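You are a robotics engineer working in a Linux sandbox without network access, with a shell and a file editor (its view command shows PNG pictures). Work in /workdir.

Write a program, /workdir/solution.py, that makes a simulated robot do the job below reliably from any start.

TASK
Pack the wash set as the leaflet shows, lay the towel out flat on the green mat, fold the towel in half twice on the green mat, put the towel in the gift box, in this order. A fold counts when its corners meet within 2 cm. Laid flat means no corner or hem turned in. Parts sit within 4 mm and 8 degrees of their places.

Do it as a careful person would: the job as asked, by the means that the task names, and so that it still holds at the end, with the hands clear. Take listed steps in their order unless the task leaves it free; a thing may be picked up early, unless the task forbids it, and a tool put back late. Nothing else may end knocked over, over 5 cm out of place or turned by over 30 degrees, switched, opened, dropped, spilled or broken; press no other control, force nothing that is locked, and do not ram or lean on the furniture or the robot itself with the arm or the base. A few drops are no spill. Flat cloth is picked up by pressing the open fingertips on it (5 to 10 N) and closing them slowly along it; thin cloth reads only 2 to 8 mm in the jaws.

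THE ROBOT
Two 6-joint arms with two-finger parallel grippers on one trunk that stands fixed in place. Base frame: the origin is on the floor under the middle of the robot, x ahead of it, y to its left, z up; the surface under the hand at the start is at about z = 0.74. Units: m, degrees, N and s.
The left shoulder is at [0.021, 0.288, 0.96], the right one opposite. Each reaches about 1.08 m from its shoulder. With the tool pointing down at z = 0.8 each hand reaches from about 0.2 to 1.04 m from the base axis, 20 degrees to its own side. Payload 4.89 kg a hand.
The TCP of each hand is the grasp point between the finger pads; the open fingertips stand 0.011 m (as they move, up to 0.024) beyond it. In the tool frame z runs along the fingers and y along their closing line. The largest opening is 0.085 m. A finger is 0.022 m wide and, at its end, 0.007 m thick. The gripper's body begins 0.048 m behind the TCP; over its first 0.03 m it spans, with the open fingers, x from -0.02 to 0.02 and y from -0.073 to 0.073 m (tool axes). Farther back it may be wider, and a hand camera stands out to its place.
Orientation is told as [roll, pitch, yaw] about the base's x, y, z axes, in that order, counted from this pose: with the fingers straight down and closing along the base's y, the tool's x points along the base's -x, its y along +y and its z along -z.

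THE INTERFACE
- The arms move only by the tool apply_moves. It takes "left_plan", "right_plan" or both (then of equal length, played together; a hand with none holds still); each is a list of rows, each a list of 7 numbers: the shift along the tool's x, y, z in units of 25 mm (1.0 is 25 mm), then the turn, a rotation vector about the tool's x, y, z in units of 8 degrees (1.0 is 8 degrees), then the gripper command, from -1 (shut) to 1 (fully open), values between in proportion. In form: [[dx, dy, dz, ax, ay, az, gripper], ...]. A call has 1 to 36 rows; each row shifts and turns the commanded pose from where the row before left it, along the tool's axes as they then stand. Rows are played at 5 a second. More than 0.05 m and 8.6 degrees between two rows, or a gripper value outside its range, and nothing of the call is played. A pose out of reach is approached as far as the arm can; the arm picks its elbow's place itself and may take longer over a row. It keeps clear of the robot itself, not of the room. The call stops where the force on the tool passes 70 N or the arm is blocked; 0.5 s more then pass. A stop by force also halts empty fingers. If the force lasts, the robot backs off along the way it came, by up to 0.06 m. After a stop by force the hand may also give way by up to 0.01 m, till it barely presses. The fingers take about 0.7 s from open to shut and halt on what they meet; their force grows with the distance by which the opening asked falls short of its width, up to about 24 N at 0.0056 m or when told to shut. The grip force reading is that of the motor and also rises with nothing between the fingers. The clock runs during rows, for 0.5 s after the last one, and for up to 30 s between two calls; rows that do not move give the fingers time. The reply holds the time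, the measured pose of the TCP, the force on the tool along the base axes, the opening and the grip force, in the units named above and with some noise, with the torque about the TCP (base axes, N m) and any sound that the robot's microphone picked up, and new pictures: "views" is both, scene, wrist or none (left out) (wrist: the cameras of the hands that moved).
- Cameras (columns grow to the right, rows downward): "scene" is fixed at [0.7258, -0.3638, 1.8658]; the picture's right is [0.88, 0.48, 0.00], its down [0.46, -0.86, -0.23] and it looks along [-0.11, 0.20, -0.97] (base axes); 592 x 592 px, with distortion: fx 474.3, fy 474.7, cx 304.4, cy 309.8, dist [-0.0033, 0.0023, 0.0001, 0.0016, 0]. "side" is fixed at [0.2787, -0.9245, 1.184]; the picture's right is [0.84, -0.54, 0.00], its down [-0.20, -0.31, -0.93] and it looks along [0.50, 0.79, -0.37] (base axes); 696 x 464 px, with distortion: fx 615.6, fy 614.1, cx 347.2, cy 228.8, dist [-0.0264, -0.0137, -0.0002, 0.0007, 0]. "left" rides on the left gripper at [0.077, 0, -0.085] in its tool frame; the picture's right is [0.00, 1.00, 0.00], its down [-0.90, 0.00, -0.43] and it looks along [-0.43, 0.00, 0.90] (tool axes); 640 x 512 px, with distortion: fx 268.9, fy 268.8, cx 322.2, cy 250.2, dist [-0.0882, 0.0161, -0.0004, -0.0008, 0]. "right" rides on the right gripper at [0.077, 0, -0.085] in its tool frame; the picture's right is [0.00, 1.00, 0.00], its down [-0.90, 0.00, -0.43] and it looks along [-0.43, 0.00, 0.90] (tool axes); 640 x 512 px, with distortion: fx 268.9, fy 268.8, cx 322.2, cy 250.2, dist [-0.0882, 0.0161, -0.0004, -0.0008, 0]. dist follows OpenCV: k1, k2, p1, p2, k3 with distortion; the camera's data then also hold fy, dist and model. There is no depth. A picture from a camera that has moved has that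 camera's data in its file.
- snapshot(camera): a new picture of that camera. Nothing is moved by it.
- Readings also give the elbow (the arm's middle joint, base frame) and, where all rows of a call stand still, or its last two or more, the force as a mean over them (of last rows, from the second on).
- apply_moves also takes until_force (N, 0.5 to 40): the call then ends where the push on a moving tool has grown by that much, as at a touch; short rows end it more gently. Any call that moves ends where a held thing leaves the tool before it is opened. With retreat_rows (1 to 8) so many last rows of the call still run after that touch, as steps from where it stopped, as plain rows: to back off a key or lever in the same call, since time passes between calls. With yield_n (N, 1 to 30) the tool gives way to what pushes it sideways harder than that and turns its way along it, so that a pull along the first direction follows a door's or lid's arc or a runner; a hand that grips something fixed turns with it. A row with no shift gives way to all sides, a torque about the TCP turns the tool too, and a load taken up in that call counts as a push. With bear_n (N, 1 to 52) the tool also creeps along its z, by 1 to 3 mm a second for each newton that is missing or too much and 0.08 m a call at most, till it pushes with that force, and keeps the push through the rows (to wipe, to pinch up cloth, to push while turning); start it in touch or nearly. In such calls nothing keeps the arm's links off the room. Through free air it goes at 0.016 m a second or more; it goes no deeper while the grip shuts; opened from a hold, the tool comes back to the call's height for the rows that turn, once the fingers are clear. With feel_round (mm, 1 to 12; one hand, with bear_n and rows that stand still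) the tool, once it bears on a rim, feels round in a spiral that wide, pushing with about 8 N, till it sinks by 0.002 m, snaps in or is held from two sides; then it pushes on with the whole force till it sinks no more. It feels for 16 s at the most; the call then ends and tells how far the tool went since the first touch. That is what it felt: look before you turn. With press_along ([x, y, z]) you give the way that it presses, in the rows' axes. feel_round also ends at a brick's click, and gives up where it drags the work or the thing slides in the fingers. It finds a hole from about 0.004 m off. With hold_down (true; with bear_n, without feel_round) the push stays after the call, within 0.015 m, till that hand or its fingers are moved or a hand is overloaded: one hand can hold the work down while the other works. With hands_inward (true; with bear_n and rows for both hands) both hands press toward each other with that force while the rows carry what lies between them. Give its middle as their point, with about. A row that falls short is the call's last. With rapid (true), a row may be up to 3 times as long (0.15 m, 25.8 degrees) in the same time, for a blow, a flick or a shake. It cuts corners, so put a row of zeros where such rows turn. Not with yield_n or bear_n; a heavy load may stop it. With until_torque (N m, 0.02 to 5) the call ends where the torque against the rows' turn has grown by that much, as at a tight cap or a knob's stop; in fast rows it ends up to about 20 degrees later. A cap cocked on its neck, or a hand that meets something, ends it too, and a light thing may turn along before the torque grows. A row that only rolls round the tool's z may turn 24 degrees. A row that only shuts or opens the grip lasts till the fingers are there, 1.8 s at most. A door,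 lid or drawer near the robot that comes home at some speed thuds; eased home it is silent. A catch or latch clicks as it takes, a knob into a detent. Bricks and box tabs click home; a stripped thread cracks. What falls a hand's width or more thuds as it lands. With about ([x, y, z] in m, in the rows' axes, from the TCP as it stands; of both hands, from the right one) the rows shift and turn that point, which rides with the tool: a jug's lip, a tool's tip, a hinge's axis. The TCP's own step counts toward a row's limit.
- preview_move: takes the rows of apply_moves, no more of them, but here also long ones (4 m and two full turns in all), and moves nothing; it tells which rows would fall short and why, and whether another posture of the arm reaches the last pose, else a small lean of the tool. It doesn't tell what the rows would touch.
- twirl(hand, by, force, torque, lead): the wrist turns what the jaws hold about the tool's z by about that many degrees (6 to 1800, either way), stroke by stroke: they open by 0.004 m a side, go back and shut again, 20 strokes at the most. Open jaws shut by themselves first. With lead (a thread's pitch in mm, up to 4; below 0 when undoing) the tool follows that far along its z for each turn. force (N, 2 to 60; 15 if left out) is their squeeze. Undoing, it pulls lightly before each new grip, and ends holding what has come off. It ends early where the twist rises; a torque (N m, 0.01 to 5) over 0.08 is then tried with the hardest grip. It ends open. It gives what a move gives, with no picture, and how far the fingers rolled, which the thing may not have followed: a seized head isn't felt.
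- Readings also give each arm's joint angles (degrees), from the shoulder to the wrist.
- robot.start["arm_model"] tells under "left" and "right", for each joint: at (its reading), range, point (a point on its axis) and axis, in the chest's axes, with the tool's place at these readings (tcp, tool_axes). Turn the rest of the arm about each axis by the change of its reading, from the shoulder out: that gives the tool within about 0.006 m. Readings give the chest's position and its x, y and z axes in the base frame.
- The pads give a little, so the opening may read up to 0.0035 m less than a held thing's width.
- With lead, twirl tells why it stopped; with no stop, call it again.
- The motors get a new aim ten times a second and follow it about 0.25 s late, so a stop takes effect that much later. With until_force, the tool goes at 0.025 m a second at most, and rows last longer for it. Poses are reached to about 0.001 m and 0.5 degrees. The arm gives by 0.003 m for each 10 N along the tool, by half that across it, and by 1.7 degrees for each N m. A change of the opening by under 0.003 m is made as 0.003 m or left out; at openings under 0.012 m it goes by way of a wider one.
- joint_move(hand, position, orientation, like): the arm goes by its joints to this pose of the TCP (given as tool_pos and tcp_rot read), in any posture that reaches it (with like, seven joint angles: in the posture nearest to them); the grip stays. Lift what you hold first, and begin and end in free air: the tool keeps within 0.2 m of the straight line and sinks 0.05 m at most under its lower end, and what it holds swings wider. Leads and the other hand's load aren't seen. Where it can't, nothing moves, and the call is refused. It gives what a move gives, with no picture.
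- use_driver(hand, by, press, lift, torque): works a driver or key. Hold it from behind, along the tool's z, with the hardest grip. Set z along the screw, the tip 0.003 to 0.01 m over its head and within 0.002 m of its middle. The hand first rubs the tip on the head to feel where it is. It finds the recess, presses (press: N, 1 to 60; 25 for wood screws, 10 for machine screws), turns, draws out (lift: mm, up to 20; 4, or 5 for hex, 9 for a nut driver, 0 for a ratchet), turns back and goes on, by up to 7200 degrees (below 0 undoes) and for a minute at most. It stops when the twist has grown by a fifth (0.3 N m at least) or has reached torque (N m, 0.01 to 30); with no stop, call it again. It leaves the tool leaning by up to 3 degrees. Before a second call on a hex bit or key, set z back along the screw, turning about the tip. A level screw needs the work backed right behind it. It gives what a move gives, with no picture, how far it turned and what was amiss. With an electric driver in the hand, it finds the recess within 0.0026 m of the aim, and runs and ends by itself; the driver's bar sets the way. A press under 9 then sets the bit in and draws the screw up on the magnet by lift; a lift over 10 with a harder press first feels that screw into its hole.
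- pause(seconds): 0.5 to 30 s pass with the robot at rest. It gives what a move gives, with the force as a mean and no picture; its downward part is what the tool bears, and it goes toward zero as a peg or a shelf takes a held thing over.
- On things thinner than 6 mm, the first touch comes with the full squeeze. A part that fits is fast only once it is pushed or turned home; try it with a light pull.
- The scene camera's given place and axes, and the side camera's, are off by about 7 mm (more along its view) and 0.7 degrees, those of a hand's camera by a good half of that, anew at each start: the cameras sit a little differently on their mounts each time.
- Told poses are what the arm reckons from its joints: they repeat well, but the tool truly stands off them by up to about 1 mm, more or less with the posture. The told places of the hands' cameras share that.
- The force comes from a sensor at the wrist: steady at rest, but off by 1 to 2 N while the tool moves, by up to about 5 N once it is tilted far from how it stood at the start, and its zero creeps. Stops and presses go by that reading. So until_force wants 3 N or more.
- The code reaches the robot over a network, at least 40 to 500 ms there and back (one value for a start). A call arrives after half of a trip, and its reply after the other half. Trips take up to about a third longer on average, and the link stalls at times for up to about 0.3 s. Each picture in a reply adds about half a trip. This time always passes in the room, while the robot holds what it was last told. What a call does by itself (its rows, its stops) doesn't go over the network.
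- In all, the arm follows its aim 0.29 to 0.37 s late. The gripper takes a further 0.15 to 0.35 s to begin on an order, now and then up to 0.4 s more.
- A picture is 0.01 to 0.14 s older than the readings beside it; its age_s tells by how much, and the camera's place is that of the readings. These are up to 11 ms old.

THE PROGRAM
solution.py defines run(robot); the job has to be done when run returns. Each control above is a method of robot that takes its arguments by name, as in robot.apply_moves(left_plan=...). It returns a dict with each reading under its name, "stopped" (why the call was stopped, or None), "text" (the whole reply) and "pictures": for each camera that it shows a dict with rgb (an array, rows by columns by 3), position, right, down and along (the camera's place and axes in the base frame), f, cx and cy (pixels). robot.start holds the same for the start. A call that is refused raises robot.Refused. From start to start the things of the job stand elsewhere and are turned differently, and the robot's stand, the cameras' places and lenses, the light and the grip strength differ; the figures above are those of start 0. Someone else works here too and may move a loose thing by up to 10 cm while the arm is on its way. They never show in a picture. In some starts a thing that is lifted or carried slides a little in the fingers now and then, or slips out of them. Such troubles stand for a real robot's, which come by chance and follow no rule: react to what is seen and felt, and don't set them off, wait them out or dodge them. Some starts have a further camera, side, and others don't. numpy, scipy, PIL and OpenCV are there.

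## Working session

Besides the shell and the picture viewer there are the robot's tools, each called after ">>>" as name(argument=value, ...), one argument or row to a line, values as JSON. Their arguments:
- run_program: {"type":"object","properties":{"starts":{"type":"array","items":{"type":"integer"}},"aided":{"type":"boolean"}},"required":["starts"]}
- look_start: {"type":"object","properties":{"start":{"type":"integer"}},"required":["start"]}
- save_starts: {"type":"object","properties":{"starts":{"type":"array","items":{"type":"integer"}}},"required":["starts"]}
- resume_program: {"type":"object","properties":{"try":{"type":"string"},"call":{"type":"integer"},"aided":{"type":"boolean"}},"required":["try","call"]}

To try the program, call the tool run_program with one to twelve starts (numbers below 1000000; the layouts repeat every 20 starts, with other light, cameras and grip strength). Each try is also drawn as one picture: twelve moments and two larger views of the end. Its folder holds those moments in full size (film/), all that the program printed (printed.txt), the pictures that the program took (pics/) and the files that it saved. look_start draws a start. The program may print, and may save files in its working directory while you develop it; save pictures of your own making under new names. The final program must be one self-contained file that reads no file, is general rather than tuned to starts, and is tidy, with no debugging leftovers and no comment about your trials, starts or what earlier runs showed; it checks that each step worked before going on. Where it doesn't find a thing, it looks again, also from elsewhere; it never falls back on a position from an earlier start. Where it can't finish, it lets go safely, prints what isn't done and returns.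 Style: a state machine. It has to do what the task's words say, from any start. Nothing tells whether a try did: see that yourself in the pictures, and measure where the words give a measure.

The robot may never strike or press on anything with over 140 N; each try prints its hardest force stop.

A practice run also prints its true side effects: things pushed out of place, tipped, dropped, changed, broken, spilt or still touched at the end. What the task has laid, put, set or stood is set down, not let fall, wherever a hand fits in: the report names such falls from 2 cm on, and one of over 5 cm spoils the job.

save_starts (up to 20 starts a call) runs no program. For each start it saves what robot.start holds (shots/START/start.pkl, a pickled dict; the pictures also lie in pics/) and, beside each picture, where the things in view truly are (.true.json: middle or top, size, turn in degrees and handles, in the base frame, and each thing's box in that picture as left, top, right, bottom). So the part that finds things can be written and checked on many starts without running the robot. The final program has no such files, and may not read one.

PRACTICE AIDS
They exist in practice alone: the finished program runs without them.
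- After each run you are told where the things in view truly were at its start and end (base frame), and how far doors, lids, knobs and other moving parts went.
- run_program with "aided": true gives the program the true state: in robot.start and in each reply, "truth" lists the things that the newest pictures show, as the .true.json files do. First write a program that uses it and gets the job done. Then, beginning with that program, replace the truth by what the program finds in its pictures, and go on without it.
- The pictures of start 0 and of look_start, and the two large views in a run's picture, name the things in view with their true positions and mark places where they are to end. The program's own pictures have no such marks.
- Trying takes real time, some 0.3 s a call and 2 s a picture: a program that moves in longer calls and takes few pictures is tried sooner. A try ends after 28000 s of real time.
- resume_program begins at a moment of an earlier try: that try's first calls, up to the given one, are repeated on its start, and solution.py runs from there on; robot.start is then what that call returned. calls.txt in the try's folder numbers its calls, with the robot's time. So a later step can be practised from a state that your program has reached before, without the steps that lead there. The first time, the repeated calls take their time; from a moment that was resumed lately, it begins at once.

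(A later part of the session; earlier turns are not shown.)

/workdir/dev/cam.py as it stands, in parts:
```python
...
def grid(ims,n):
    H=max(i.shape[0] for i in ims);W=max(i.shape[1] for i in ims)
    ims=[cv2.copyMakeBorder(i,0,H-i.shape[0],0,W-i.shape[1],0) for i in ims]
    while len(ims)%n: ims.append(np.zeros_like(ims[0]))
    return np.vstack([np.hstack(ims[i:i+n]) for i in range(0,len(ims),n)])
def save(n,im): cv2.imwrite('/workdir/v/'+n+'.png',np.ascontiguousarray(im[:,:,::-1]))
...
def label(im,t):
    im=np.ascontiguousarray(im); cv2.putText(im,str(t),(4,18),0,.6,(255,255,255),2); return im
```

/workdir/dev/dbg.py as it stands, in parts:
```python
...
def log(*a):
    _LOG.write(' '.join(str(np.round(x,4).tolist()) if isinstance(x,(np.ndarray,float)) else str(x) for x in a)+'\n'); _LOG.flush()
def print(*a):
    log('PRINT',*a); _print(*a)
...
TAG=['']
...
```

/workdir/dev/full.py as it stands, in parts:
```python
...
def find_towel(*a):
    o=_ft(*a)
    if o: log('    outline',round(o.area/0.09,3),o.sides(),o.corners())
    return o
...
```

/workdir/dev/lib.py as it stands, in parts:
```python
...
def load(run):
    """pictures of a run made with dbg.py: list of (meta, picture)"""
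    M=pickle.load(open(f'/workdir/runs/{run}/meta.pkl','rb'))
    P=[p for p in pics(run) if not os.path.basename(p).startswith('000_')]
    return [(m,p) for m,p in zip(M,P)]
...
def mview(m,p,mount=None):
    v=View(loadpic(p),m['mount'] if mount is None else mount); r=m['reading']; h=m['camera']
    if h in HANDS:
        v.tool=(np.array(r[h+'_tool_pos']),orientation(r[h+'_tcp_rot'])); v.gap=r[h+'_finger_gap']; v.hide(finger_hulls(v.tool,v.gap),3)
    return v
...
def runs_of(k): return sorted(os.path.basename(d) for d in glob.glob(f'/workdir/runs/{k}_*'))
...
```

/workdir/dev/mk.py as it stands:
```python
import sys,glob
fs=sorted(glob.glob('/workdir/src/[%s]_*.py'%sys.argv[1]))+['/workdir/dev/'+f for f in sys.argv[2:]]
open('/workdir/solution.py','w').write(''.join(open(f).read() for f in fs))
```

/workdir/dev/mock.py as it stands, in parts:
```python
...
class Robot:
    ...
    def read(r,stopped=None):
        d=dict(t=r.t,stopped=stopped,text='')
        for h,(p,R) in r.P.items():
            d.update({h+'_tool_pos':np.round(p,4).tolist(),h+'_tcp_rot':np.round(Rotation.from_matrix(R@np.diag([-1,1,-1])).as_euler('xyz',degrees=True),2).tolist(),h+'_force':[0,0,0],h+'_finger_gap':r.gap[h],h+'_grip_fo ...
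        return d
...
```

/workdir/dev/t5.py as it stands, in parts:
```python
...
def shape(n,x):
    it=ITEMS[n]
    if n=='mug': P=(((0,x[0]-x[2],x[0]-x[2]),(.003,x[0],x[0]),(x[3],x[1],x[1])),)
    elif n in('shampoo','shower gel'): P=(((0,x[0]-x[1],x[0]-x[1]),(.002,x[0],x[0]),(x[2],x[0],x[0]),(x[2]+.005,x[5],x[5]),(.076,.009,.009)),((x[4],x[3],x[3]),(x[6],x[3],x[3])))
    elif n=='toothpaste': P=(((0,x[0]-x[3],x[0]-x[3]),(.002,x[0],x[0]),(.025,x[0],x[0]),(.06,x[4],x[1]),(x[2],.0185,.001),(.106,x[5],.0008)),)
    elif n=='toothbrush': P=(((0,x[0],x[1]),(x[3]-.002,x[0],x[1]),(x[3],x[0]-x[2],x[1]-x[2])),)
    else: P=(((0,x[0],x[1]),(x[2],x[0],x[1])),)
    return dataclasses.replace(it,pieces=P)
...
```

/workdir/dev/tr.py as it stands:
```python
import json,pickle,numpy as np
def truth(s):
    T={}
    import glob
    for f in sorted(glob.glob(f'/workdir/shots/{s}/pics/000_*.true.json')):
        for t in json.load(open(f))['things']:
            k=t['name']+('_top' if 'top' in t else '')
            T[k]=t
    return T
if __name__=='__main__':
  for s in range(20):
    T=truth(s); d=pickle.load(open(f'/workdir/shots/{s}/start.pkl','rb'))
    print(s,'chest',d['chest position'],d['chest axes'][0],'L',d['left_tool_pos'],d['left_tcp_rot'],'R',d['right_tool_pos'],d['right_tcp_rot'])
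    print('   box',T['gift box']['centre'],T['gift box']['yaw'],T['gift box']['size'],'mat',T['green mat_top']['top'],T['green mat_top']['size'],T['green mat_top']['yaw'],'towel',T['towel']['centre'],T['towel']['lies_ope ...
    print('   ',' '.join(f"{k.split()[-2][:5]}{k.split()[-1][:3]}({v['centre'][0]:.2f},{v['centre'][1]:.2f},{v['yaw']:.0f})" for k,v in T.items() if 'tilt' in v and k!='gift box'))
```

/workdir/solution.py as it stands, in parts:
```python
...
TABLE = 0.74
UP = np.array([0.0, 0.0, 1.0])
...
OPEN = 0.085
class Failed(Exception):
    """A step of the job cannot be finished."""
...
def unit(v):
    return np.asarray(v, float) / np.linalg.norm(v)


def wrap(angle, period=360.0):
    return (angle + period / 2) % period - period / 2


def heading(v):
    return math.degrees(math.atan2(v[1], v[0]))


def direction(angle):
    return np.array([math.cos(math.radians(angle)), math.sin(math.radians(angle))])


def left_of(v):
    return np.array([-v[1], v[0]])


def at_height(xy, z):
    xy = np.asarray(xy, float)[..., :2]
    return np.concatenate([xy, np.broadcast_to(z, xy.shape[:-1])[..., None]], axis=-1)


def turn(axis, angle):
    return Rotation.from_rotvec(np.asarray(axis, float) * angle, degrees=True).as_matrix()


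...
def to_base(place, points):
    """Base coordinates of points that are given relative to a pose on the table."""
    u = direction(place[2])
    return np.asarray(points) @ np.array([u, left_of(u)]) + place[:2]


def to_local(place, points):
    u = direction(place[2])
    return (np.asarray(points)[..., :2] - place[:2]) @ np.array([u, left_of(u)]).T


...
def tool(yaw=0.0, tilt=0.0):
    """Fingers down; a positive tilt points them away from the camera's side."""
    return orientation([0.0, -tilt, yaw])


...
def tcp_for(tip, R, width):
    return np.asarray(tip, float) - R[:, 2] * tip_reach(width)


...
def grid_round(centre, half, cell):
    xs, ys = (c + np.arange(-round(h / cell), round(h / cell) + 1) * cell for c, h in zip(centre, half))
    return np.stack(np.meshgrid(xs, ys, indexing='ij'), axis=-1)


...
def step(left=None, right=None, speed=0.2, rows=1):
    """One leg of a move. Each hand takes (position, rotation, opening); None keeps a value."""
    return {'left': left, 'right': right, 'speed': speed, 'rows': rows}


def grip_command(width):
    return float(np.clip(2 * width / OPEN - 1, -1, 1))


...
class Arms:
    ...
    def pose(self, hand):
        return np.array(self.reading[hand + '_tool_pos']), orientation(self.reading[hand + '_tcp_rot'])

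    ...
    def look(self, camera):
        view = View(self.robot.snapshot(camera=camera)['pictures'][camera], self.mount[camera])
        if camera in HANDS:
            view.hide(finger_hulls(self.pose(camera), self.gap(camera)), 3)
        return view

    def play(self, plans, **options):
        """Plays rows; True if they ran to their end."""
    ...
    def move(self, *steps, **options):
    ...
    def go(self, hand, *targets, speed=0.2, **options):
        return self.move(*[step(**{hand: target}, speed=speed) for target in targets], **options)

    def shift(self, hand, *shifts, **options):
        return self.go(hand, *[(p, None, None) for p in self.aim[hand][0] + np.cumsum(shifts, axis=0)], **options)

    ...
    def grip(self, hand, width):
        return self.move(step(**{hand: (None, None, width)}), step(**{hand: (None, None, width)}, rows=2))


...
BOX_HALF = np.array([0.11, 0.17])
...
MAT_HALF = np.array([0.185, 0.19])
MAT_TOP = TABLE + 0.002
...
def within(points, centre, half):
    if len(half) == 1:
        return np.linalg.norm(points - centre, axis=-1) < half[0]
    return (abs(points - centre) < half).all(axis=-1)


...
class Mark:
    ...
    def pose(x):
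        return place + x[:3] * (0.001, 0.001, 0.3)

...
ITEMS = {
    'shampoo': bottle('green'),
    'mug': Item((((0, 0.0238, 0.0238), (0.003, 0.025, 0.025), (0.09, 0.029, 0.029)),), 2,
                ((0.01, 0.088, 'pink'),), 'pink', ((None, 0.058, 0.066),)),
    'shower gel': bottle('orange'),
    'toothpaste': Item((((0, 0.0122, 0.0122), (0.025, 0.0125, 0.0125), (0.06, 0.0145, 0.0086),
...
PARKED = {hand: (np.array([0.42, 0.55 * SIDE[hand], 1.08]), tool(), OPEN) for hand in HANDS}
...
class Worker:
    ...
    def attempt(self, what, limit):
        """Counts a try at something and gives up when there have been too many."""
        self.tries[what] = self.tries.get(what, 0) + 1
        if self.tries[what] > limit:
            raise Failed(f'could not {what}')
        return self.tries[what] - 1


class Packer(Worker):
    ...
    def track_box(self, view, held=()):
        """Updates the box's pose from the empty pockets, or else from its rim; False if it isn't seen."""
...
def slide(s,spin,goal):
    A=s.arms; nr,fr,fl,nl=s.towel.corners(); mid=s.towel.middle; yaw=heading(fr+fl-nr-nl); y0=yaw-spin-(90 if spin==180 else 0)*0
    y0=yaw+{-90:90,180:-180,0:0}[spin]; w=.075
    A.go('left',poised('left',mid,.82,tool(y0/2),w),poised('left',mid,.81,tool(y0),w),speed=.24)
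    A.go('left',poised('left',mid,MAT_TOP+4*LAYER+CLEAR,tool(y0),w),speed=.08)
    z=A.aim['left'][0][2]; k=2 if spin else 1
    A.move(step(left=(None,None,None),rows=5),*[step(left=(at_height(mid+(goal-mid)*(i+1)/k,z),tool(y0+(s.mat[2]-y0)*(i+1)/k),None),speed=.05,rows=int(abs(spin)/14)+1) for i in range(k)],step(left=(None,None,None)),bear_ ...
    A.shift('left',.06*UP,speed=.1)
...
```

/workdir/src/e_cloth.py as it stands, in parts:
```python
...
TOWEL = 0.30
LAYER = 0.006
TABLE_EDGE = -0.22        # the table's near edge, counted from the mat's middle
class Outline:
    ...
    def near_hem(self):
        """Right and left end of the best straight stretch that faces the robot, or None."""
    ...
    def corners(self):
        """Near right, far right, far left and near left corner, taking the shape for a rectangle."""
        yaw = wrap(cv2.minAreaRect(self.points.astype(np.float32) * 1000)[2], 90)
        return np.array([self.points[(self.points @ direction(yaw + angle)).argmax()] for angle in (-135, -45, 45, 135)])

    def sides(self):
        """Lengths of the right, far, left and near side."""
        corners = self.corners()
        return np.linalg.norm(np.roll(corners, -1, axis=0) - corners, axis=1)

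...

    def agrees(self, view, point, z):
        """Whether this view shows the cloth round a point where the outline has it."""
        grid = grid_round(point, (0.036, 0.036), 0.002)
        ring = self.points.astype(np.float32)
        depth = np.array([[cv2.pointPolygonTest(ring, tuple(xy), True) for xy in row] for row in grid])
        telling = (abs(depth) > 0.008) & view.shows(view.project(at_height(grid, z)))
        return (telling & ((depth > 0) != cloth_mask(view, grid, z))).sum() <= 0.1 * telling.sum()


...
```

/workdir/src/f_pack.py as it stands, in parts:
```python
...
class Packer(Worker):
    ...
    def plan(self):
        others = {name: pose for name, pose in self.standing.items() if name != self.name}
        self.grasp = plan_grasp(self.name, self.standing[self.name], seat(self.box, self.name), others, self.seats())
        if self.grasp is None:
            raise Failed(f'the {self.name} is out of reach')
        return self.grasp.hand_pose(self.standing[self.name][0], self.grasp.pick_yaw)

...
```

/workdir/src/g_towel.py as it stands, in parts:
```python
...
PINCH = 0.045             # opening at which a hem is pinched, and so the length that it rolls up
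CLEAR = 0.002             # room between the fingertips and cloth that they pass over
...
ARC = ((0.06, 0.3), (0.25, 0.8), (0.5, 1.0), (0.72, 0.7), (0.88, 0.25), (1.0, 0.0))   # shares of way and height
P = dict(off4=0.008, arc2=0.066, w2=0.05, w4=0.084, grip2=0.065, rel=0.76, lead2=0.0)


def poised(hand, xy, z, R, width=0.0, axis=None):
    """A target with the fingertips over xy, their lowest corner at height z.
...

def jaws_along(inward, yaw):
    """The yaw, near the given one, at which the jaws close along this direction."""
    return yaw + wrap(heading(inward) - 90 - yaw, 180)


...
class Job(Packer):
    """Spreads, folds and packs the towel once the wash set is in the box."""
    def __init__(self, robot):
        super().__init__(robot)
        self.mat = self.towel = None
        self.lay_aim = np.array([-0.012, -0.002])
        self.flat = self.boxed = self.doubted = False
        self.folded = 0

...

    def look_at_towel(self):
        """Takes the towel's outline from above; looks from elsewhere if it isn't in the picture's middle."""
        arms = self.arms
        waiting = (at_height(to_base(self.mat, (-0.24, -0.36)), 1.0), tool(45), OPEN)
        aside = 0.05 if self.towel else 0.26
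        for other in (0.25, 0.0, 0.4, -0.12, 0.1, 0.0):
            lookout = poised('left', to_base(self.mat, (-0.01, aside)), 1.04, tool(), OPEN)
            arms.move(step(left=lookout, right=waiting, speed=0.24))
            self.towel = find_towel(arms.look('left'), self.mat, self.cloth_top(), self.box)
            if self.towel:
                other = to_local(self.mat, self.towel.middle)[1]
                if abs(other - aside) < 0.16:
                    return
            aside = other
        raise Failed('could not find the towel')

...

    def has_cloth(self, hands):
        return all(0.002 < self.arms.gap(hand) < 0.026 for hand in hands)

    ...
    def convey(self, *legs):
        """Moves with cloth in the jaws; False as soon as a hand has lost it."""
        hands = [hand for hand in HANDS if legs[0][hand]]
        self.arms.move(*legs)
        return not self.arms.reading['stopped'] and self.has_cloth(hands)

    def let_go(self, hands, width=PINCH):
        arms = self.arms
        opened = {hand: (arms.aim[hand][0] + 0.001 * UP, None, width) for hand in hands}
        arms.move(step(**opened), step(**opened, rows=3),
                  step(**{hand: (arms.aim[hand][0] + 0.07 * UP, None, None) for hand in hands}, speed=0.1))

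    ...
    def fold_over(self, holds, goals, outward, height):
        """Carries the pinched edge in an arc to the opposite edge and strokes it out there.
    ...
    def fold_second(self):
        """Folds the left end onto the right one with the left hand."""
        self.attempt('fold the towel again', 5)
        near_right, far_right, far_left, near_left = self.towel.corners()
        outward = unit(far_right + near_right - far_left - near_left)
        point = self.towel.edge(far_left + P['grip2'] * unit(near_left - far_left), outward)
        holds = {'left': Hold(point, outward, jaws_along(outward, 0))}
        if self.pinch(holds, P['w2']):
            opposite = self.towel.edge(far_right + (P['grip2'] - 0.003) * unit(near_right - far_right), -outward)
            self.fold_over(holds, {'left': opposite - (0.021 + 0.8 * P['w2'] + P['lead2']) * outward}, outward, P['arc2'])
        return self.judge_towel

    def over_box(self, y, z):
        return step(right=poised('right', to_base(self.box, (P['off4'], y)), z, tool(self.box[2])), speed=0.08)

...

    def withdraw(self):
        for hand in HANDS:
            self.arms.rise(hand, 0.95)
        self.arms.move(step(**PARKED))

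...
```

```bash
cd /workdir; cp src/g_towel.py dev/g_towel_016.py; python3 - <<'E'
import re
p='src/g_towel.py'; s=open(p).read()
s=s.replace('''P = dict(off4=0.008, arc2=0.066, w2=0.05, w4=0.084, grip2=0.065, rel=0.76, lead2=0.0)
''','''OVERHANG = 0.024          # how far the folded towel's open edge is slid over the table's edge
P = dict(arc2=0.06, grip2=0.065, lead2=-0.014, over=0.024, run=0.1, rel=0.777, rt=45, press=5)
''')
s=s.replace('''def jaws_along(inward, yaw):''','''def scooping(place, x, z, tilt, width):
    """A target that leans along the x of a pose on the table, with the lower fingertip at (x, 0, z)."""
    R = turn(UP, place[2]) @ turn((0, -1, 0), tilt) @ tool(-90)
    gap = max(width, 0.012)
    return tcp_for(at_height(to_base(place, (x, 0)), z) + R[:, 1] * gap / 2, R, gap), R, width


def jaws_along(inward, yaw):''')
s=s.replace('''        self.mat = self.towel = None
''','''        self.mat = self.towel = None
        self.crease = self.length = self.overhang = None
''')
s=s.replace("self.flat = self.boxed = self.doubted = False","self.flat = self.turned = self.boxed = self.doubted = False")
a=s.index("    def look_at_towel(self):"); b=s.index("    def has_cloth(self")
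s=s[:a]+'''    def look_at_towel(self, ahead):
        """Takes the towel's outline from above; looks from elsewhere if it isn't in the picture's middle."""
        arms = self.arms
        waiting = (at_height(to_base(self.mat, (-0.24, -0.36)), 1.0), tool(45), OPEN)
        aside = 0.05 - 0.04 * self.folded if self.towel else 0.26
        for other in (0.25, 0.0, 0.4, -0.1, 0.1, 0.0):
            lookout = poised('left', to_base(self.mat, (ahead, aside)), 1.04, tool(), OPEN)
            arms.move(step(left=lookout, right=waiting, speed=0.24))
            self.towel = find_towel(arms.look('left'), self.mat, self.cloth_top(), self.box)
            if self.towel:
                other = max(to_local(self.mat, self.towel.middle)[1], -0.1)
                if abs(other - aside) < 0.16:
                    return
            aside = other
        raise Failed('could not find the towel')

    def cloth_top(self):
        return MAT_TOP + LAYER * (2 ** self.folded - 0.5)

    def ground(self, xy):
        return MAT_TOP if within(to_local(self.mat, xy), (0, 0), MAT_HALF) else TABLE

    def judge_towel(self):
        """Checks what the last step has made of the towel and chooses the next by its shape."""
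        self.look_at_towel(-0.01 - 0.025 * self.folded)
        folds, local = self.towel.folds(), to_local(self.mat, self.towel.points)
        if within(to_local(self.box, self.towel.points), (0, 0), BOX_HALF - 0.02).any():
            return self.fetch
        if (local[:, 0] < TABLE_EDGE + 0.009).sum() > 25:
            return self.draw_back
        if folds == 0 and (abs(local) < MAT_HALF).all():
            self.flat, self.folded = True, 0
            return self.fold_first
        if folds and folds <= self.folded:
            self.folded = folds
            if folds == 2:
                self.crease, self.length = self.towel.crease(self.turned)
                return self.slide_out
            return self.draw_near if local[:, 0].max() > 0.06 else self.fold_second
        self.flat, self.folded = False, 0
        if folds == 0:
            self.lay_aim = np.clip(self.lay_aim - 0.3 * to_local(self.mat, self.towel.middle), -0.02, 0.02)
        hem = self.towel.near_hem()
        return self.spread if hem is not None and to_local(self.mat, hem[0])[1] < 0.0 else self.drag

    def pinch(self, holds):
        """Presses one finger on the cloth and lets the other sweep its edge up against it."""
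        arms, layers = self.arms, 2 ** self.folded
        above, near = {}, {}
        for hand, hold in holds.items():
            inward = at_height(hold.inward, 0.0)
            rise = 0.003 * layers + self.ground(hold.point + hold.inward * PINCH) - self.ground(hold.point)
            R = turn(np.cross(inward, UP), math.degrees(rise / PINCH)) @ tool(hold.yaw)
            middle = hold.point + hold.inward * (PINCH / 2 - 0.002)
            near[hand] = poised(hand, middle, MAT_TOP + 0.002 + 0.0035 * layers, R, PINCH, inward)
            above[hand] = poised(hand, middle, MAT_TOP + 0.07, R, PINCH, inward)
        arms.move(step(**above, speed=0.24))
        self.doubted = not self.doubted and not all(self.towel.agrees(arms.look(hand), hold.point, self.cloth_top())
                                                    for hand, hold in holds.items())
        if self.doubted:
            return False
        arms.move(step(**near, speed=0.1))
        return self.gather(holds)

    def gather(self, hands):
        """Shuts the jaws slowly while they press on the cloth; lifts them off if they got none."""
        arms = self.arms
        for _ in range(4):
            count = round(max(arms.gap(hand) for hand in hands) / 0.005) + 1
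            plans = {}
            for hand in hands:
                widths = np.linspace(arms.gap(hand), min(arms.gap(hand), 0.013 * 2 ** (self.folded / 2)), count)
                plans[hand] = ([[0, 0, 0, 0, 0, 0, grip_command(widths[0])]] * 4
                               + [[0.004 * (-1) ** i, 0, 0, 0, 0, 0, grip_command(w)] for i, w in enumerate(widths[1:])]
                               + [[0, 0, 0, 0, 0, 0, -1]] * 3)
                arms.opening[hand] = 0.0
            if arms.play(plans, bear_n=7):
                break
        if self.has_cloth(hands):
            return True
        self.let_go(hands)
        return False

'''+s[b:]
s=s.replace('''    def let_go(self, hands, width=PINCH):
        arms = self.arms
        opened = {hand: (arms.aim[hand][0] + 0.001 * UP, None, width) for hand in hands}''','''    def let_go(self, hands):
        arms = self.arms
        opened = {hand: (arms.aim[hand][0] + 0.001 * UP, None, PINCH) for hand in hands}''')
s=s.replace('''        if self.pinch(holds, P['w2']):
            opposite = self.towel.edge(far_right + (P['grip2'] - 0.003) * unit(near_right - far_right), -outward)
            self.fold_over(holds, {'left': opposite - (0.021 + 0.8 * P['w2'] + P['lead2']) * outward}, outward, P['arc2'])
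''','''        self.turned = False
        if self.pinch(holds):
            opposite = self.towel.edge(far_right + (P['grip2'] - 0.003) * unit(near_right - far_right), -outward)
            self.fold_over(holds, {'left': opposite - (0.057 + P['lead2']) * outward}, outward, P['arc2'])
''')
a=s.index("    def over_box(self"); b=s.index("    def withdraw(self)")
s=s[:a]+'''    def slide(self, goal, spin=0.0):
        """Presses the open left hand on the towel's middle and slides that to the goal, turning it on the way."""
        arms, middle, width = self.arms, self.towel.middle, 0.075
        yaw = self.mat[2] - spin
        arms.go('left', poised('left', middle, 0.82, tool(yaw), width), speed=0.24)
        arms.go('left', poised('left', middle, MAT_TOP + 4 * LAYER + CLEAR, tool(yaw), width), speed=0.08)
        rest = (None, None, None)
        arms.move(step(left=rest, rows=5),
                  step(left=(at_height(goal, arms.aim['left'][0][2]), tool(self.mat[2]), None), speed=0.05,
                       rows=round(abs(spin) / 6.5) + 1), step(left=rest), bear_n=P['press'])
        arms.shift('left', 0.06 * UP, speed=0.1)

    def draw_back(self):
        """Slides a towel that hangs over the table's edge back onto the mat."""
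        self.attempt('get the towel back on the mat', 5)
        self.slide(self.towel.middle + 0.09 * direction(self.mat[2]))
        return self.judge_towel

    def slide_out(self):
        """Turns the folded towel's open edge to the robot and slides it a little over the table's edge."""
        self.attempt('slide the towel to the edge of the table', 8)
        goal = np.array([*to_base(self.mat, (TABLE_EDGE - P['over'] + self.length, -0.07)), self.mat[2]])
        self.slide(to_base(goal, to_local(self.crease, self.towel.middle)), 1.04 * wrap(goal[2] - self.crease[2]))
        self.turned = True
        return self.check_overhang

    def check_overhang(self):
        self.look_at_towel(-0.11)
        width = self.towel.sides()[1]
        self.crease, on_table = self.towel.crease(self.turned)
        if not (0.42 < width / TOWEL < 0.56 and self.towel.area > 0.88 * width * on_table):
            return self.judge_towel
        self.overhang = TABLE_EDGE - to_local(self.mat, to_base(self.crease, (-self.length, 0)))[0]
        if abs(self.overhang - P['over']) > 0.009 or abs(wrap(self.crease[2] - self.mat[2])) > 10:
            return self.slide_out
        return self.take_packet

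    def take_packet(self):
        """Takes the overhanging edge by its faces, with one finger from below, and lifts the towel."""
        arms = self.arms
        count = self.attempt('take the folded towel', 5)
        edge = np.array([*to_base(self.crease, (self.overhang - self.length - 0.006, 0)), self.crease[2]])
        below = scooping(edge, -0.04, 0.711, 48 - count, OPEN)
        arms.move(step(left=PARKED['left'], right=scooping(edge, -0.04, 0.85, 45, OPEN), speed=0.24))
        arms.go('right', below, speed=0.15)
        if np.linalg.norm(arms.pose('right')[0] - below[0]) < 0.004:
            arms.go('right', scooping(edge, 0, 0.711, 48 - count, OPEN), speed=0.025, until_force=6)
            arms.move(step(right=scooping(edge, 0, MAT_TOP + CLEAR, 40, OPEN), speed=0.03),
                      *[step(right=scooping(edge, 0, MAT_TOP + CLEAR, 40, width), rows=4)
                        for width in (0.06, 0.035, 0.012, 0.0)])
            lift = [step(right=scooping(edge, x, z, tilt, 0.0), speed=0.1)
                    for x, z, tilt in ((0.015, 0.785, 40), (0.05, 0.83, P['rt']), (0.095, 0.875, P['rt']), (0.105, 0.935, P['rt']))]
            if self.has_cloth(['right']) and self.convey(*lift):
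                return self.lay_packet
            arms.grip('right', OPEN)
        arms.shift('right', -0.03 * arms.aim['right'][1][:, 2], 0.14 * UP, speed=0.1)
        return self.check_overhang

    def lay_packet(self):
        """Checks where the box is and lays the packet on its floor, creased edge first."""
        arms = self.arms
        count, before = self.attempt('reach the gift box with the towel', 10), self.box
        bed = np.array([*to_base(self.box, (self.overhang + 0.006 - self.length / 2, 0.063)), self.box[2]])

        def leg(x, z, width=0.0, **pace):
            return step(right=scooping(bed, x, z, P['rt'], width), **pace)
        if not self.convey(leg(0.03, 0.935 + 0.03 * (count % 2), speed=0.12), leg(0.03, 0.935 + 0.03 * (count % 2))):
            return self.judge_towel
        hanging = arms.pose('right')[0] + list(itertools.product((-0.03, 0.04), (-0.08, 0.08), (0.01, -0.15)))
        seen = self.track_box(arms.look('right'), [hanging])
        if np.linalg.norm(self.box[:2] - before[:2]) > 0.008 or not seen and count < 2:
            return self.lay_packet
        self.convey(*[leg(x * P['run'] / 0.1, z, speed=0.08)
                      for x, z in ((0.1, 0.93), (0.1, 0.873), (0.068, 0.828), (0.031, 0.792), (0, P['rel']))])
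        arms.move(leg(0, P['rel'], 0.05, rows=5), leg(0, P['rel'], 0.05, rows=3), leg(-0.035, P['rel'] + 0.035, 0.05, speed=0.04),
                  leg(-0.045, 0.87, 0.05, speed=0.12))
        return self.check_packet

    def check_packet(self):
        arms = self.arms
        for x in (-0.01, -0.06, 0.03):
            arms.go('right', poised('right', to_base(self.box, (x, 0.07)), 0.98, tool(), OPEN))
            towel = find_towel(arms.look('right'), self.mat, self.cloth_top(), self.box)
            if towel and towel.folds() == 2 and within(to_local(self.box, towel.points), (0, 0), BOX_HALF).all():
                self.boxed = True
                return self.withdraw
        return self.judge_towel

    def fetch(self):
        """Lifts a towel that lies badly in the box, or over its rim, back onto the mat."""
        arms = self.arms
        self.attempt('get the towel neatly into the box', 5)
        self.flat, self.folded = False, 0
        spots = to_base(self.box, np.vstack([grid_round(centre, half, 0.01).reshape(-1, 2) for centre, half in
                                             (((0, 0.08), (0.05, 0.05)), ((0, 0.29), (0.1, 0.08)))]))
        spot = max(spots, key=self.towel.depth)
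        R = tool(self.box[2] - 90)
        arms.move(step(left=PARKED['left']), step(right=poised('right', spot, 0.92, R, 0.06)),
                  step(right=poised('right', spot, 0.82, R, 0.06), speed=0.1))
        arms.go('right', poised('right', spot, MAT_TOP, R, 0.06), speed=0.025, until_force=4)
        if self.gather(['right']):
            path = [(spot, 1.04)] + [(to_base(self.mat, (x, y)), z) for x, y, z in
                                     ((0, -0.06, 1.04), (0, -0.06, 0.9), (-0.06, 0.02, 0.775))]
            arms.go('right', *[poised('right', xy, z, R) for xy, z in path], speed=0.15)
            self.let_go(['right'])
        arms.rise('right', 0.95)
        return self.judge_towel

'''+s[b:]
open(p,'w').write(s)
p='src/e_cloth.py'; s=open(p).read()
s=s.replace('''    def agrees(self, view, point, z):''','''    def crease(self, ahead):
        """Pose of the middle of the far or else the left side, facing outward, and the length behind it."""
        first, second, third, fourth = np.roll(self.corners(), 0 if ahead else -1, axis=0)
        way = (second + third - first - fourth) / 2
        return np.array([*(second + third) / 2, heading(unit(way) - left_of(unit(third - second)))]), np.linalg.norm(way)

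    def depth(self, point):
        """How far inside the outline a point lies."""
        return cv2.pointPolygonTest(self.points.astype(np.float32), tuple(point), True)

    def agrees(self, view, point, z):''')
s=s.replace('''        ring = self.points.astype(np.float32)
        depth = np.array([[cv2.pointPolygonTest(ring, tuple(xy), True) for xy in row] for row in grid])
''','''        depth = np.apply_along_axis(self.depth, -1, grid)
''')
open(p,'w').write(s)
E
cat > dev/tow.py <<'E'
def begin(j,robot):
    state=j.find_box
    while state.__name__!='survey': TAG[0]=state.__name__; state=state()
    j.packed=list(ITEMS)
    return j.after_packing
E
cat > dev/cyc.py <<'E'
_cp=Job.check_packet; _CY=[0]
def check_packet(s):
    r=_cp(s)
    if s.boxed and _CY[0]<CYCLES-1:
        _CY[0]+=1; s.boxed=False; s.tries={}; P.update(variant()); log('PARAM',P); return s.judge_towel
    return r
Job.check_packet=check_packet
E
cat > dev/v6.py <<'E'
_rng=np.random.default_rng(int(_time.time()*1e6)%2**31)
c=lambda *a:a[_rng.integers(len(a))]
CYCLES=2
def variant(): return dict(lead2=c(-.010,-.016),over=c(.02,.026),run=c(.095,.11))
E
python3 dev/mk.py a-g dbg.py full.py tow.py cyc.py v6.py; python3 -c "import ast;ast.parse(open('solution.py').read())"; python3 -m pyflakes solution.py 2>&1 | head
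```

```text
python3.13: No module named pyflakes
```

>>> run_program(
  starts=[3,6],
  aided=true,
)

```text
start 3: the program ran to its end; ended at 750 s after 251 calls; force stops 0; side effects: none; picture: runs/017_start3/film.png
truly, at the start (base frame, m): tooth mug middle [0.508, -0.223, 0.785], turned 44.0 degrees; shampoo bottle middle [0.55, -0.039, 0.786], turned -28.0 degrees; shower gel bottle middle [0.571, -0.312, 0.786], turned -108.0 degrees; toothpaste tube middle [0.513, -0.37, 0.793], turned -112.0 degrees; travel toothbrush middle [0.506, -0.127, 0.797], turned -116.0 degrees; guest soap middle [0.721, -0.423, 0.773], turned 87.0 degrees; floss pack middle [0.547, -0.119, 0.769], turned -96.0 degrees; towel middle [0.605, 0.449, 0.758], its own corners [[0.61, 0.538, 0.744], [0.655, 0.422, 0.743], [0.535, 0.32, 0.745], [0.532, 0.512, 0.743]], 37% lying open; green mat top [0.67, 0.205, 0.742], turned -90.0 degrees; gift box top [0.725, -0.118, 0.744], turned -90.0 degrees; gift box middle [0.725, -0.18, 0.76], turned -90.0 degrees
truly, at the end (base frame, m): tooth mug middle [0.508, -0.223, 0.785], turned 44.0 degrees; shampoo bottle middle [0.55, -0.039, 0.786], turned -28.0 degrees; shower gel bottle middle [0.571, -0.312, 0.786], turned -108.0 degrees; toothpaste tube middle [0.513, -0.37, 0.793], turned -112.0 degrees; travel toothbrush middle [0.506, -0.127, 0.797], turned -116.0 degrees; guest soap middle [0.721, -0.423, 0.773], turned 87.0 degrees; floss pack middle [0.547, -0.119, 0.769], turned -96.0 degrees; towel middle [0.689, 0.14, 0.747], its own corners [[0.527, 0.25, 0.746], [0.821, 0.274, 0.753], [0.847, 0.124, 0.749], [0.548, 0.11, 0.745]], 74% lying open; green mat top [0.67, 0.205, 0.742], turned -90.0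 degrees; gift box top [0.725, -0.118, 0.744], turned -90.0 degrees
Stopped: could not lay the towel flat. Not done: lay the towel flat, fold the towel twice, put the towel in the gift box.
drag*10 spread*11

start 6: the program ran to its end; ended at 478 s after 162 calls; force stops 0; side effects: none; picture: runs/017_start6/film.png
truly, at the start (base frame, m): tooth mug middle [0.733, -0.352, 0.785], turned -85.0 degrees; shampoo bottle middle [0.695, -0.163, 0.786], turned 81.0 degrees; shower gel bottle middle [0.674, -0.274, 0.786], turned -60.0 degrees; toothpaste tube middle [0.71, -0.028, 0.793], turned 147.0 degrees; travel toothbrush middle [0.778, -0.254, 0.797], turned -75.0 degrees; guest soap middle [0.717, -0.218, 0.773], turned 161.0 degrees; floss pack middle [0.769, -0.111, 0.769], turned 48.0 degrees; towel middle [0.81, 0.483, 0.758], its own corners [[0.809, 0.573, 0.744], [0.863, 0.461, 0.743], [0.746, 0.35, 0.745], [0.732, 0.545, 0.744]], 37% lying open; green mat top [0.87, 0.205, 0.742], turned -90.0 degrees; gift box top [0.925, -0.118, 0.744], turned -90.0 degrees; gift box middle [0.925, -0.18, 0.76], turned -90.0 degrees
truly, at the end (base frame, m): tooth mug middle [0.733, -0.352, 0.785], turned -85.0 degrees; shampoo bottle middle [0.695, -0.163, 0.786], turned 81.0 degrees; shower gel bottle middle [0.674, -0.274, 0.786], turned -60.0 degrees; toothpaste tube middle [0.711, -0.029, 0.793], turned 143.0 degrees; travel toothbrush middle [0.778, -0.254, 0.797], turned -75.0 degrees; guest soap middle [0.717, -0.218, 0.773], turned 161.0 degrees; floss pack middle [0.768, -0.112, 0.769], turned 48.0 degrees; towel middle [0.928, -0.12, 0.757], its own corners [[0.856, -0.184, 0.765], [0.867, -0.184, 0.747], [0.867, -0.191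, 0.753], [0.843, -0.185, 0.752]], 28% lying open; green mat top [0.87, 0.205, 0.742], turned -90.0 degrees; gift box top [0.925, -0.118, 0.744], turned -90.0 degrees
drag*2 spread*3 fold_first*2 draw_near*2 fold_second*2 slide_out*2 check_overhang*2 take_packet*2 lay_packet*2 check_packet*2
```

```bash
cd /workdir/dev; cat > cy.py <<'E'
"""per-cycle towel summary: cy.py RUN [P keys]; montage of last looks -> v/a.png ; seq mode: cy.py RUN seq S"""
from lib import *
mm=lambda a:' '.join('%d,%d'%tuple(x) for x in np.round(np.array(a).reshape(-1,2)*1000))
def tile(m,p,mat,c,half,res,lab):
    v=mview(m,p); g=to_base(mat,grid_round(c,half,res))[::-1,::-1]; im=np.ascontiguousarray(v.plan(v.rgb,g,0.752))
    for q in m['truth'].get('towel',{}).get('own_corners',[]): cv2.circle(im,tuple(int(round(x)) for x in ((np.add(c,half)-to_local(mat,np.array(q)))/res)[::-1]),2,(255,0,0))
    return label(im,lab)
def looks(r):
    return [(m,p) for m,p in load(r) if m['tag'].startswith('T') and ':' not in m['tag'] and m['camera']!='scene' and m['reading'][m['camera']+'_tool_pos'][2]>.97 and m['tag']!='Tlay_packet']
def cycles(r):
    L=looks(r); out=[]; log=open(f'/workdir/runs/{r}/log.txt').read().split('\n'); par=None; PP=[]
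    for l in log:
        if l.startswith('PARAM'): par=eval(l[6:])
        if l.startswith('  look '): PP.append(par)
    idx={p:i for i,(m,p) in enumerate(load(r))}
    for i,(m,p) in enumerate(L):
        if 'towel' not in m['truth']: continue
        t=m['tag'][1:]
        if t=='fold_first':
            C=np.array(L[i-1][0]['truth']['towel']['own_corners']); k=np.argsort(C[:,1]); order=[*sorted(k[:2],key=lambda i:-C[i,0]),*sorted(k[2:],key=lambda i:C[i,0])]
            out.append(dict(P=PP[idx[p]],s=int(r.split('start')[1]),flat=C[order],flat_l=L[i-1]))
        if out and t in('fold_first','fold_second','check_overhang','check_packet') and not(t=='check_packet' and t in out[-1]):
            out[-1][t]=np.array(m['truth']['towel']['own_corners'])[order]; out[-1][t+'_l']=(m,p)
    return out
spread=lambda C,n=2:np.linalg.norm(C[:,None,:n]-C[None,:,:n],axis=-1).max()*1000
if __name__=='__main__':
  rows=[]
  if sys.argv[2:3]==['seq']:
    s=int(sys.argv[3]); mat=np.array([*truth(s%20)['green mat_top']['top'][:2],0])
    for i,(m,p) in enumerate(looks(f'{sys.argv[1]}_start{s}')[3:]): rows.append(tile(m,p,mat,(0,0.02),(.25,.42),.003,f'{i} {m["tag"][1:]}'))
    save('a',grid(rows[:42],7)); sys.exit()
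  for r in sorted(runs_of(sys.argv[1]),key=lambda r:int(r.split('start')[1])):
    s=int(r.split('start')[1]); mat=np.array([*truth(s%20)['green mat_top']['top'][:2],0])
    for c in cycles(r):
        C=c['fold_first'][:,:2]; line=f'{s:2d} R {mm(C[1]-C[0])} L {mm(C[2]-C[3])}'
        if 'fold_second' in c: C=c['fold_second'][:,:2]; line+=f' |F2 {mm(C[1:]-C[0])} ={spread(C):.0f}'; rows.append(tile(*c['fold_second_l'],mat,(-.06,-.07),(.12,.12),.0015,f'{s} F2'))
        if 'check_packet' in c:
            C=c['check_packet']; line+=f' |box {mm(to_local(np.array([0,0,-90]),C[1:]-C[0]))} ={spread(C):.0f}/{spread(C,3):.0f} at {mm(c["check_packet_l"][0]["truth"]["towel"]["centre"][:2]-mat[:2]-(.055,-.323))}'
            rows.append(tile(*c['check_packet_l'],mat,(.055,-.323),(.12,.12),.0015,f'{s} {spread(C):.0f}'))
        print(line,' '.join(f'{k}={c["P"][k]}' for k in sys.argv[2:]))
  save('a',grid(rows,12))
E
python3 cy.py 017 lead2 over run; python3 cy.py 017 seq 3
```

```text
 3 R -5,-6 L 6,-7 |F2 -5,-6 -5,-10 -11,0 =12 |box 0,-9 -2,-11 -3,2 =13/19 at 0,-1 lead2=-0.01 over=0.026 run=0.095
 6 R -4,1 L -4,-8 |F2 -3,1 -3,0 -1,6 =6 |box -2,-4 0,-2 5,6 =12/20 at 0,1 lead2=-0.01 over=0.02 run=0.095
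 6 R 5,3 L 7,-4 |F2 7,4 2,-22 -3,-7 =26 |box 7,0 1,-24 0,-11 =25/25 at 3,-2 lead2=-0.016 over=0.02 run=0.11
```

View /workdir/v/a.png

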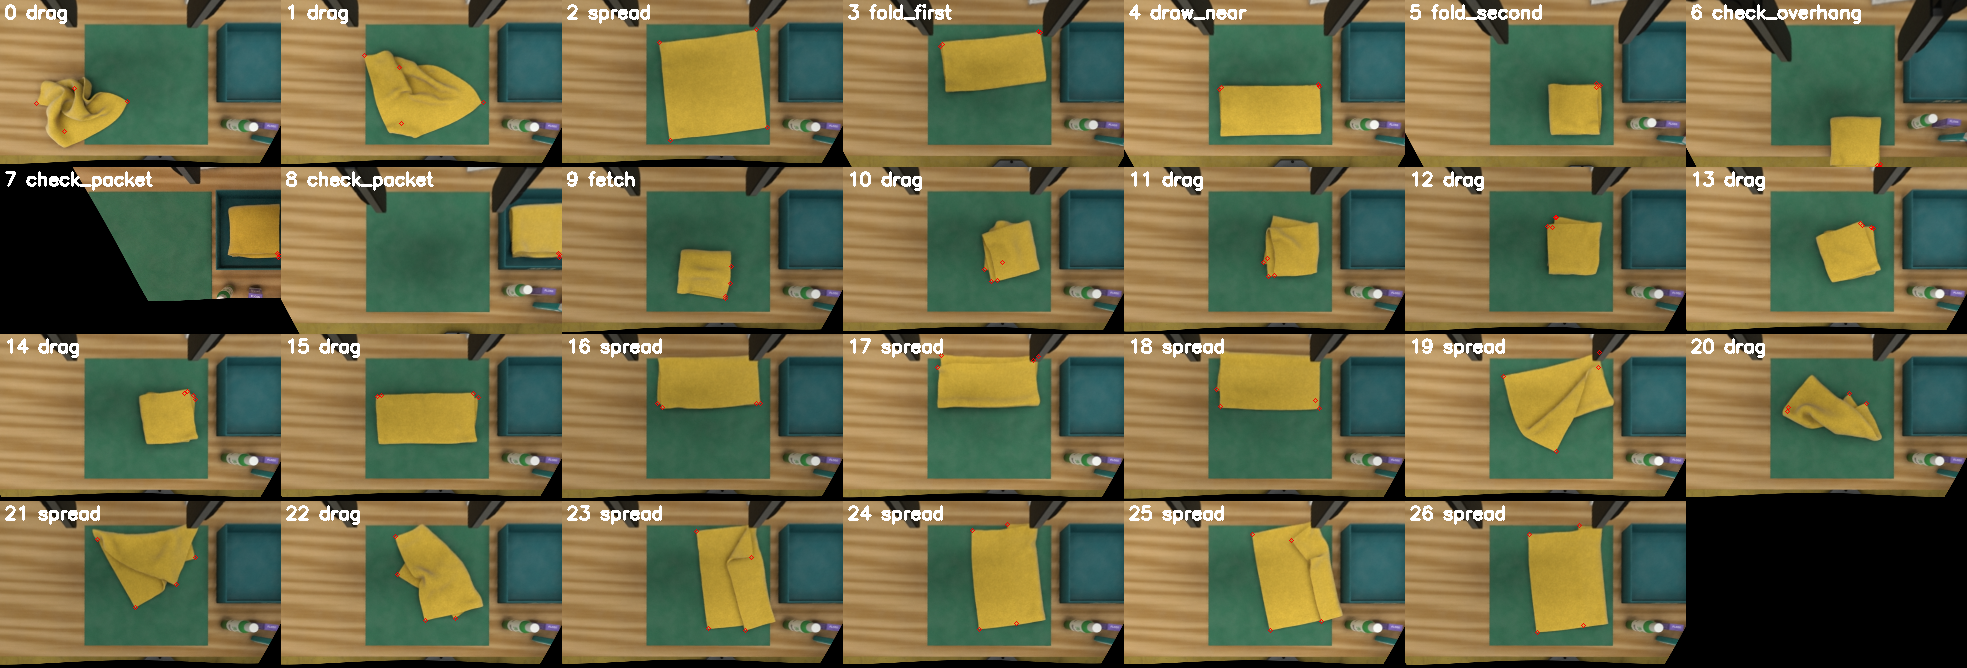

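```bash
cd /workdir/dev; for s in 3 6; do grep -A12 "STATE fetch" ../runs/017_start$s/log.txt | cut -c1-200 | head -9; grep "PINCH" ../runs/017_start$s/log.txt | tr -d '\n' | sed 's/ *PINCH//g'; echo; done; python3 cy.py 017 seq 6
```

```text
STATE fetch None
  [fetch] t=219.7/522 l p=[0.4206, 0.5502, 1.0802] r=[0.1, 0.2, 0.3] F=[0.3, -0.4, -0.4] gap=0.0832 gf=0.0 r p=[0.7238, -0.1106, 0.8391] r=[0.0, 0.0, -89.9] F=[0.0, 0.6, -0.2] gap=0.0603 gf=0.1 
  [fetch] t=223.3/529 r p=[0.7241, -0.1106, 0.778] r=[0.0, 0.1, -89.9] F=[-1.2, -0.1, 2.7] gap=0.0603 gf=0.1 stopped in row 15 (right hand): the force on the tool changed by as much as was asked; the 
  [gather] t=231.3/559 r p=[0.7243, -0.1105, 0.7814] r=[0.4, -0.2, -90.2] F=[0.3, 0.7, 6.2] gap=0.012 gf=37.5 
  [fetch] t=238.1/581 r p=[0.6069, 0.2242, 0.7978] r=[-0.3, 0.4, -89.7] F=[0.1, 0.1, 1.1] gap=0.0117 gf=35.6 
  [let_go] t=240.5/585 r p=[0.6069, 0.2248, 0.8676] r=[-0.3, 0.4, -89.7] F=[0.4, 0.0, -0.6] gap=0.0447 gf=0.0 
  [fetch] t=241.8/586 r p=[0.6071, 0.225, 0.9494] r=[-0.3, 0.4, -89.7] F=[0.2, -0.5, -0.3] gap=0.0447 gf=0.0 
STATE judge_towel None
  [look_at_towel] t=246.1/589 l p=[0.6591, 0.2564, 1.0496] r=[0.2, 0.3, 0.2] F=[-0.1, 0.0, -0.5] gap=0.0832 gf=0.1 r p=[0.4281, -0.1523, 1.0015] r=[-0.3, 0.3, 44.7] F=[0.5, 0.6, -0.4] gap=0.0853 gf=0.
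 True [0.0044] True [0.0047] True [0.0065, 0.0068] True [0.0057, 0.0065] True [0.0073] True [0.0081] True [0.0083] True [0.0075] True [0.0068] True [0.0081] True [0.0065] True [0.0099, 0.0068] True [0.0083, 0.0073] True [0.0104, 0.0081] True [0.0057, 0.0044] True [0.0039] True [0.0047, 0.0073] True [0.0075] True [0.0073, 0.0068] True [0.0068, 0.006] True [0.006, 0.0047] True [0.0104, 0.0068]
STATE fetch None
  [fetch] t=228.8/511 l p=[0.4202, 0.5499, 1.0791] r=[0.0, 0.1, 0.1] F=[0.5, -0.4, 0.5] gap=0.0832 gf=0.2 r p=[0.9222, -0.1128, 0.8435] r=[5.6, 2.0, -89.9] F=[-0.1, -0.1, 0.1] gap=0.0605 gf=0.0 
  [fetch] t=232.7/516 r p=[0.9228, -0.1122, 0.7792] r=[4.0, 1.2, -89.9] F=[0.2, -0.3, 3.2] gap=0.0605 gf=0.5 stopped in row 15 (right hand): the force on the tool changed by as much as was asked; the 
  [gather] t=238.0/535 r p=[0.9233, -0.1117, 0.7817] r=[4.0, 1.4, -89.8] F=[1.0, 0.5, 6.5] gap=0.0116 gf=42.6 
  [fetch] t=245.1/559 r p=[0.802, 0.2201, 0.7989] r=[15.7, 12.8, -88.1] F=[0.6, -0.9, 1.6] gap=0.01 gf=35.7 
  [let_go] t=248.2/567 r p=[0.8023, 0.2202, 0.868] r=[15.6, 12.8, -88.1] F=[0.4, -0.3, -0.1] gap=0.0449 gf=0.1 
  [fetch] t=249.7/568 r p=[0.803, 0.2195, 0.9489] r=[15.6, 12.8, -88.1] F=[0.6, -0.8, -0.4] gap=0.0449 gf=0.0 
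STATE judge_towel None
  [look_at_towel] t=254.3/571 l p=[0.8596, 0.2562, 1.0493] r=[0.0, 0.2, 0.1] F=[0.1, -0.2, 0.2] gap=0.0832 gf=0.1 r p=[0.6268, -0.1546, 0.9998] r=[0.2, 0.1, 44.7] F=[-0.4, 0.5, 0.3] gap=0.0852 gf=0.0 
 True [0.0048] True [0.0072, 0.0064] True [0.004, 0.0068] True [0.0108] True [0.006] True [0.0081, 0.0044] True [0.0056, 0.0064] True [0.004, 0.0064] True [0.0085]
```

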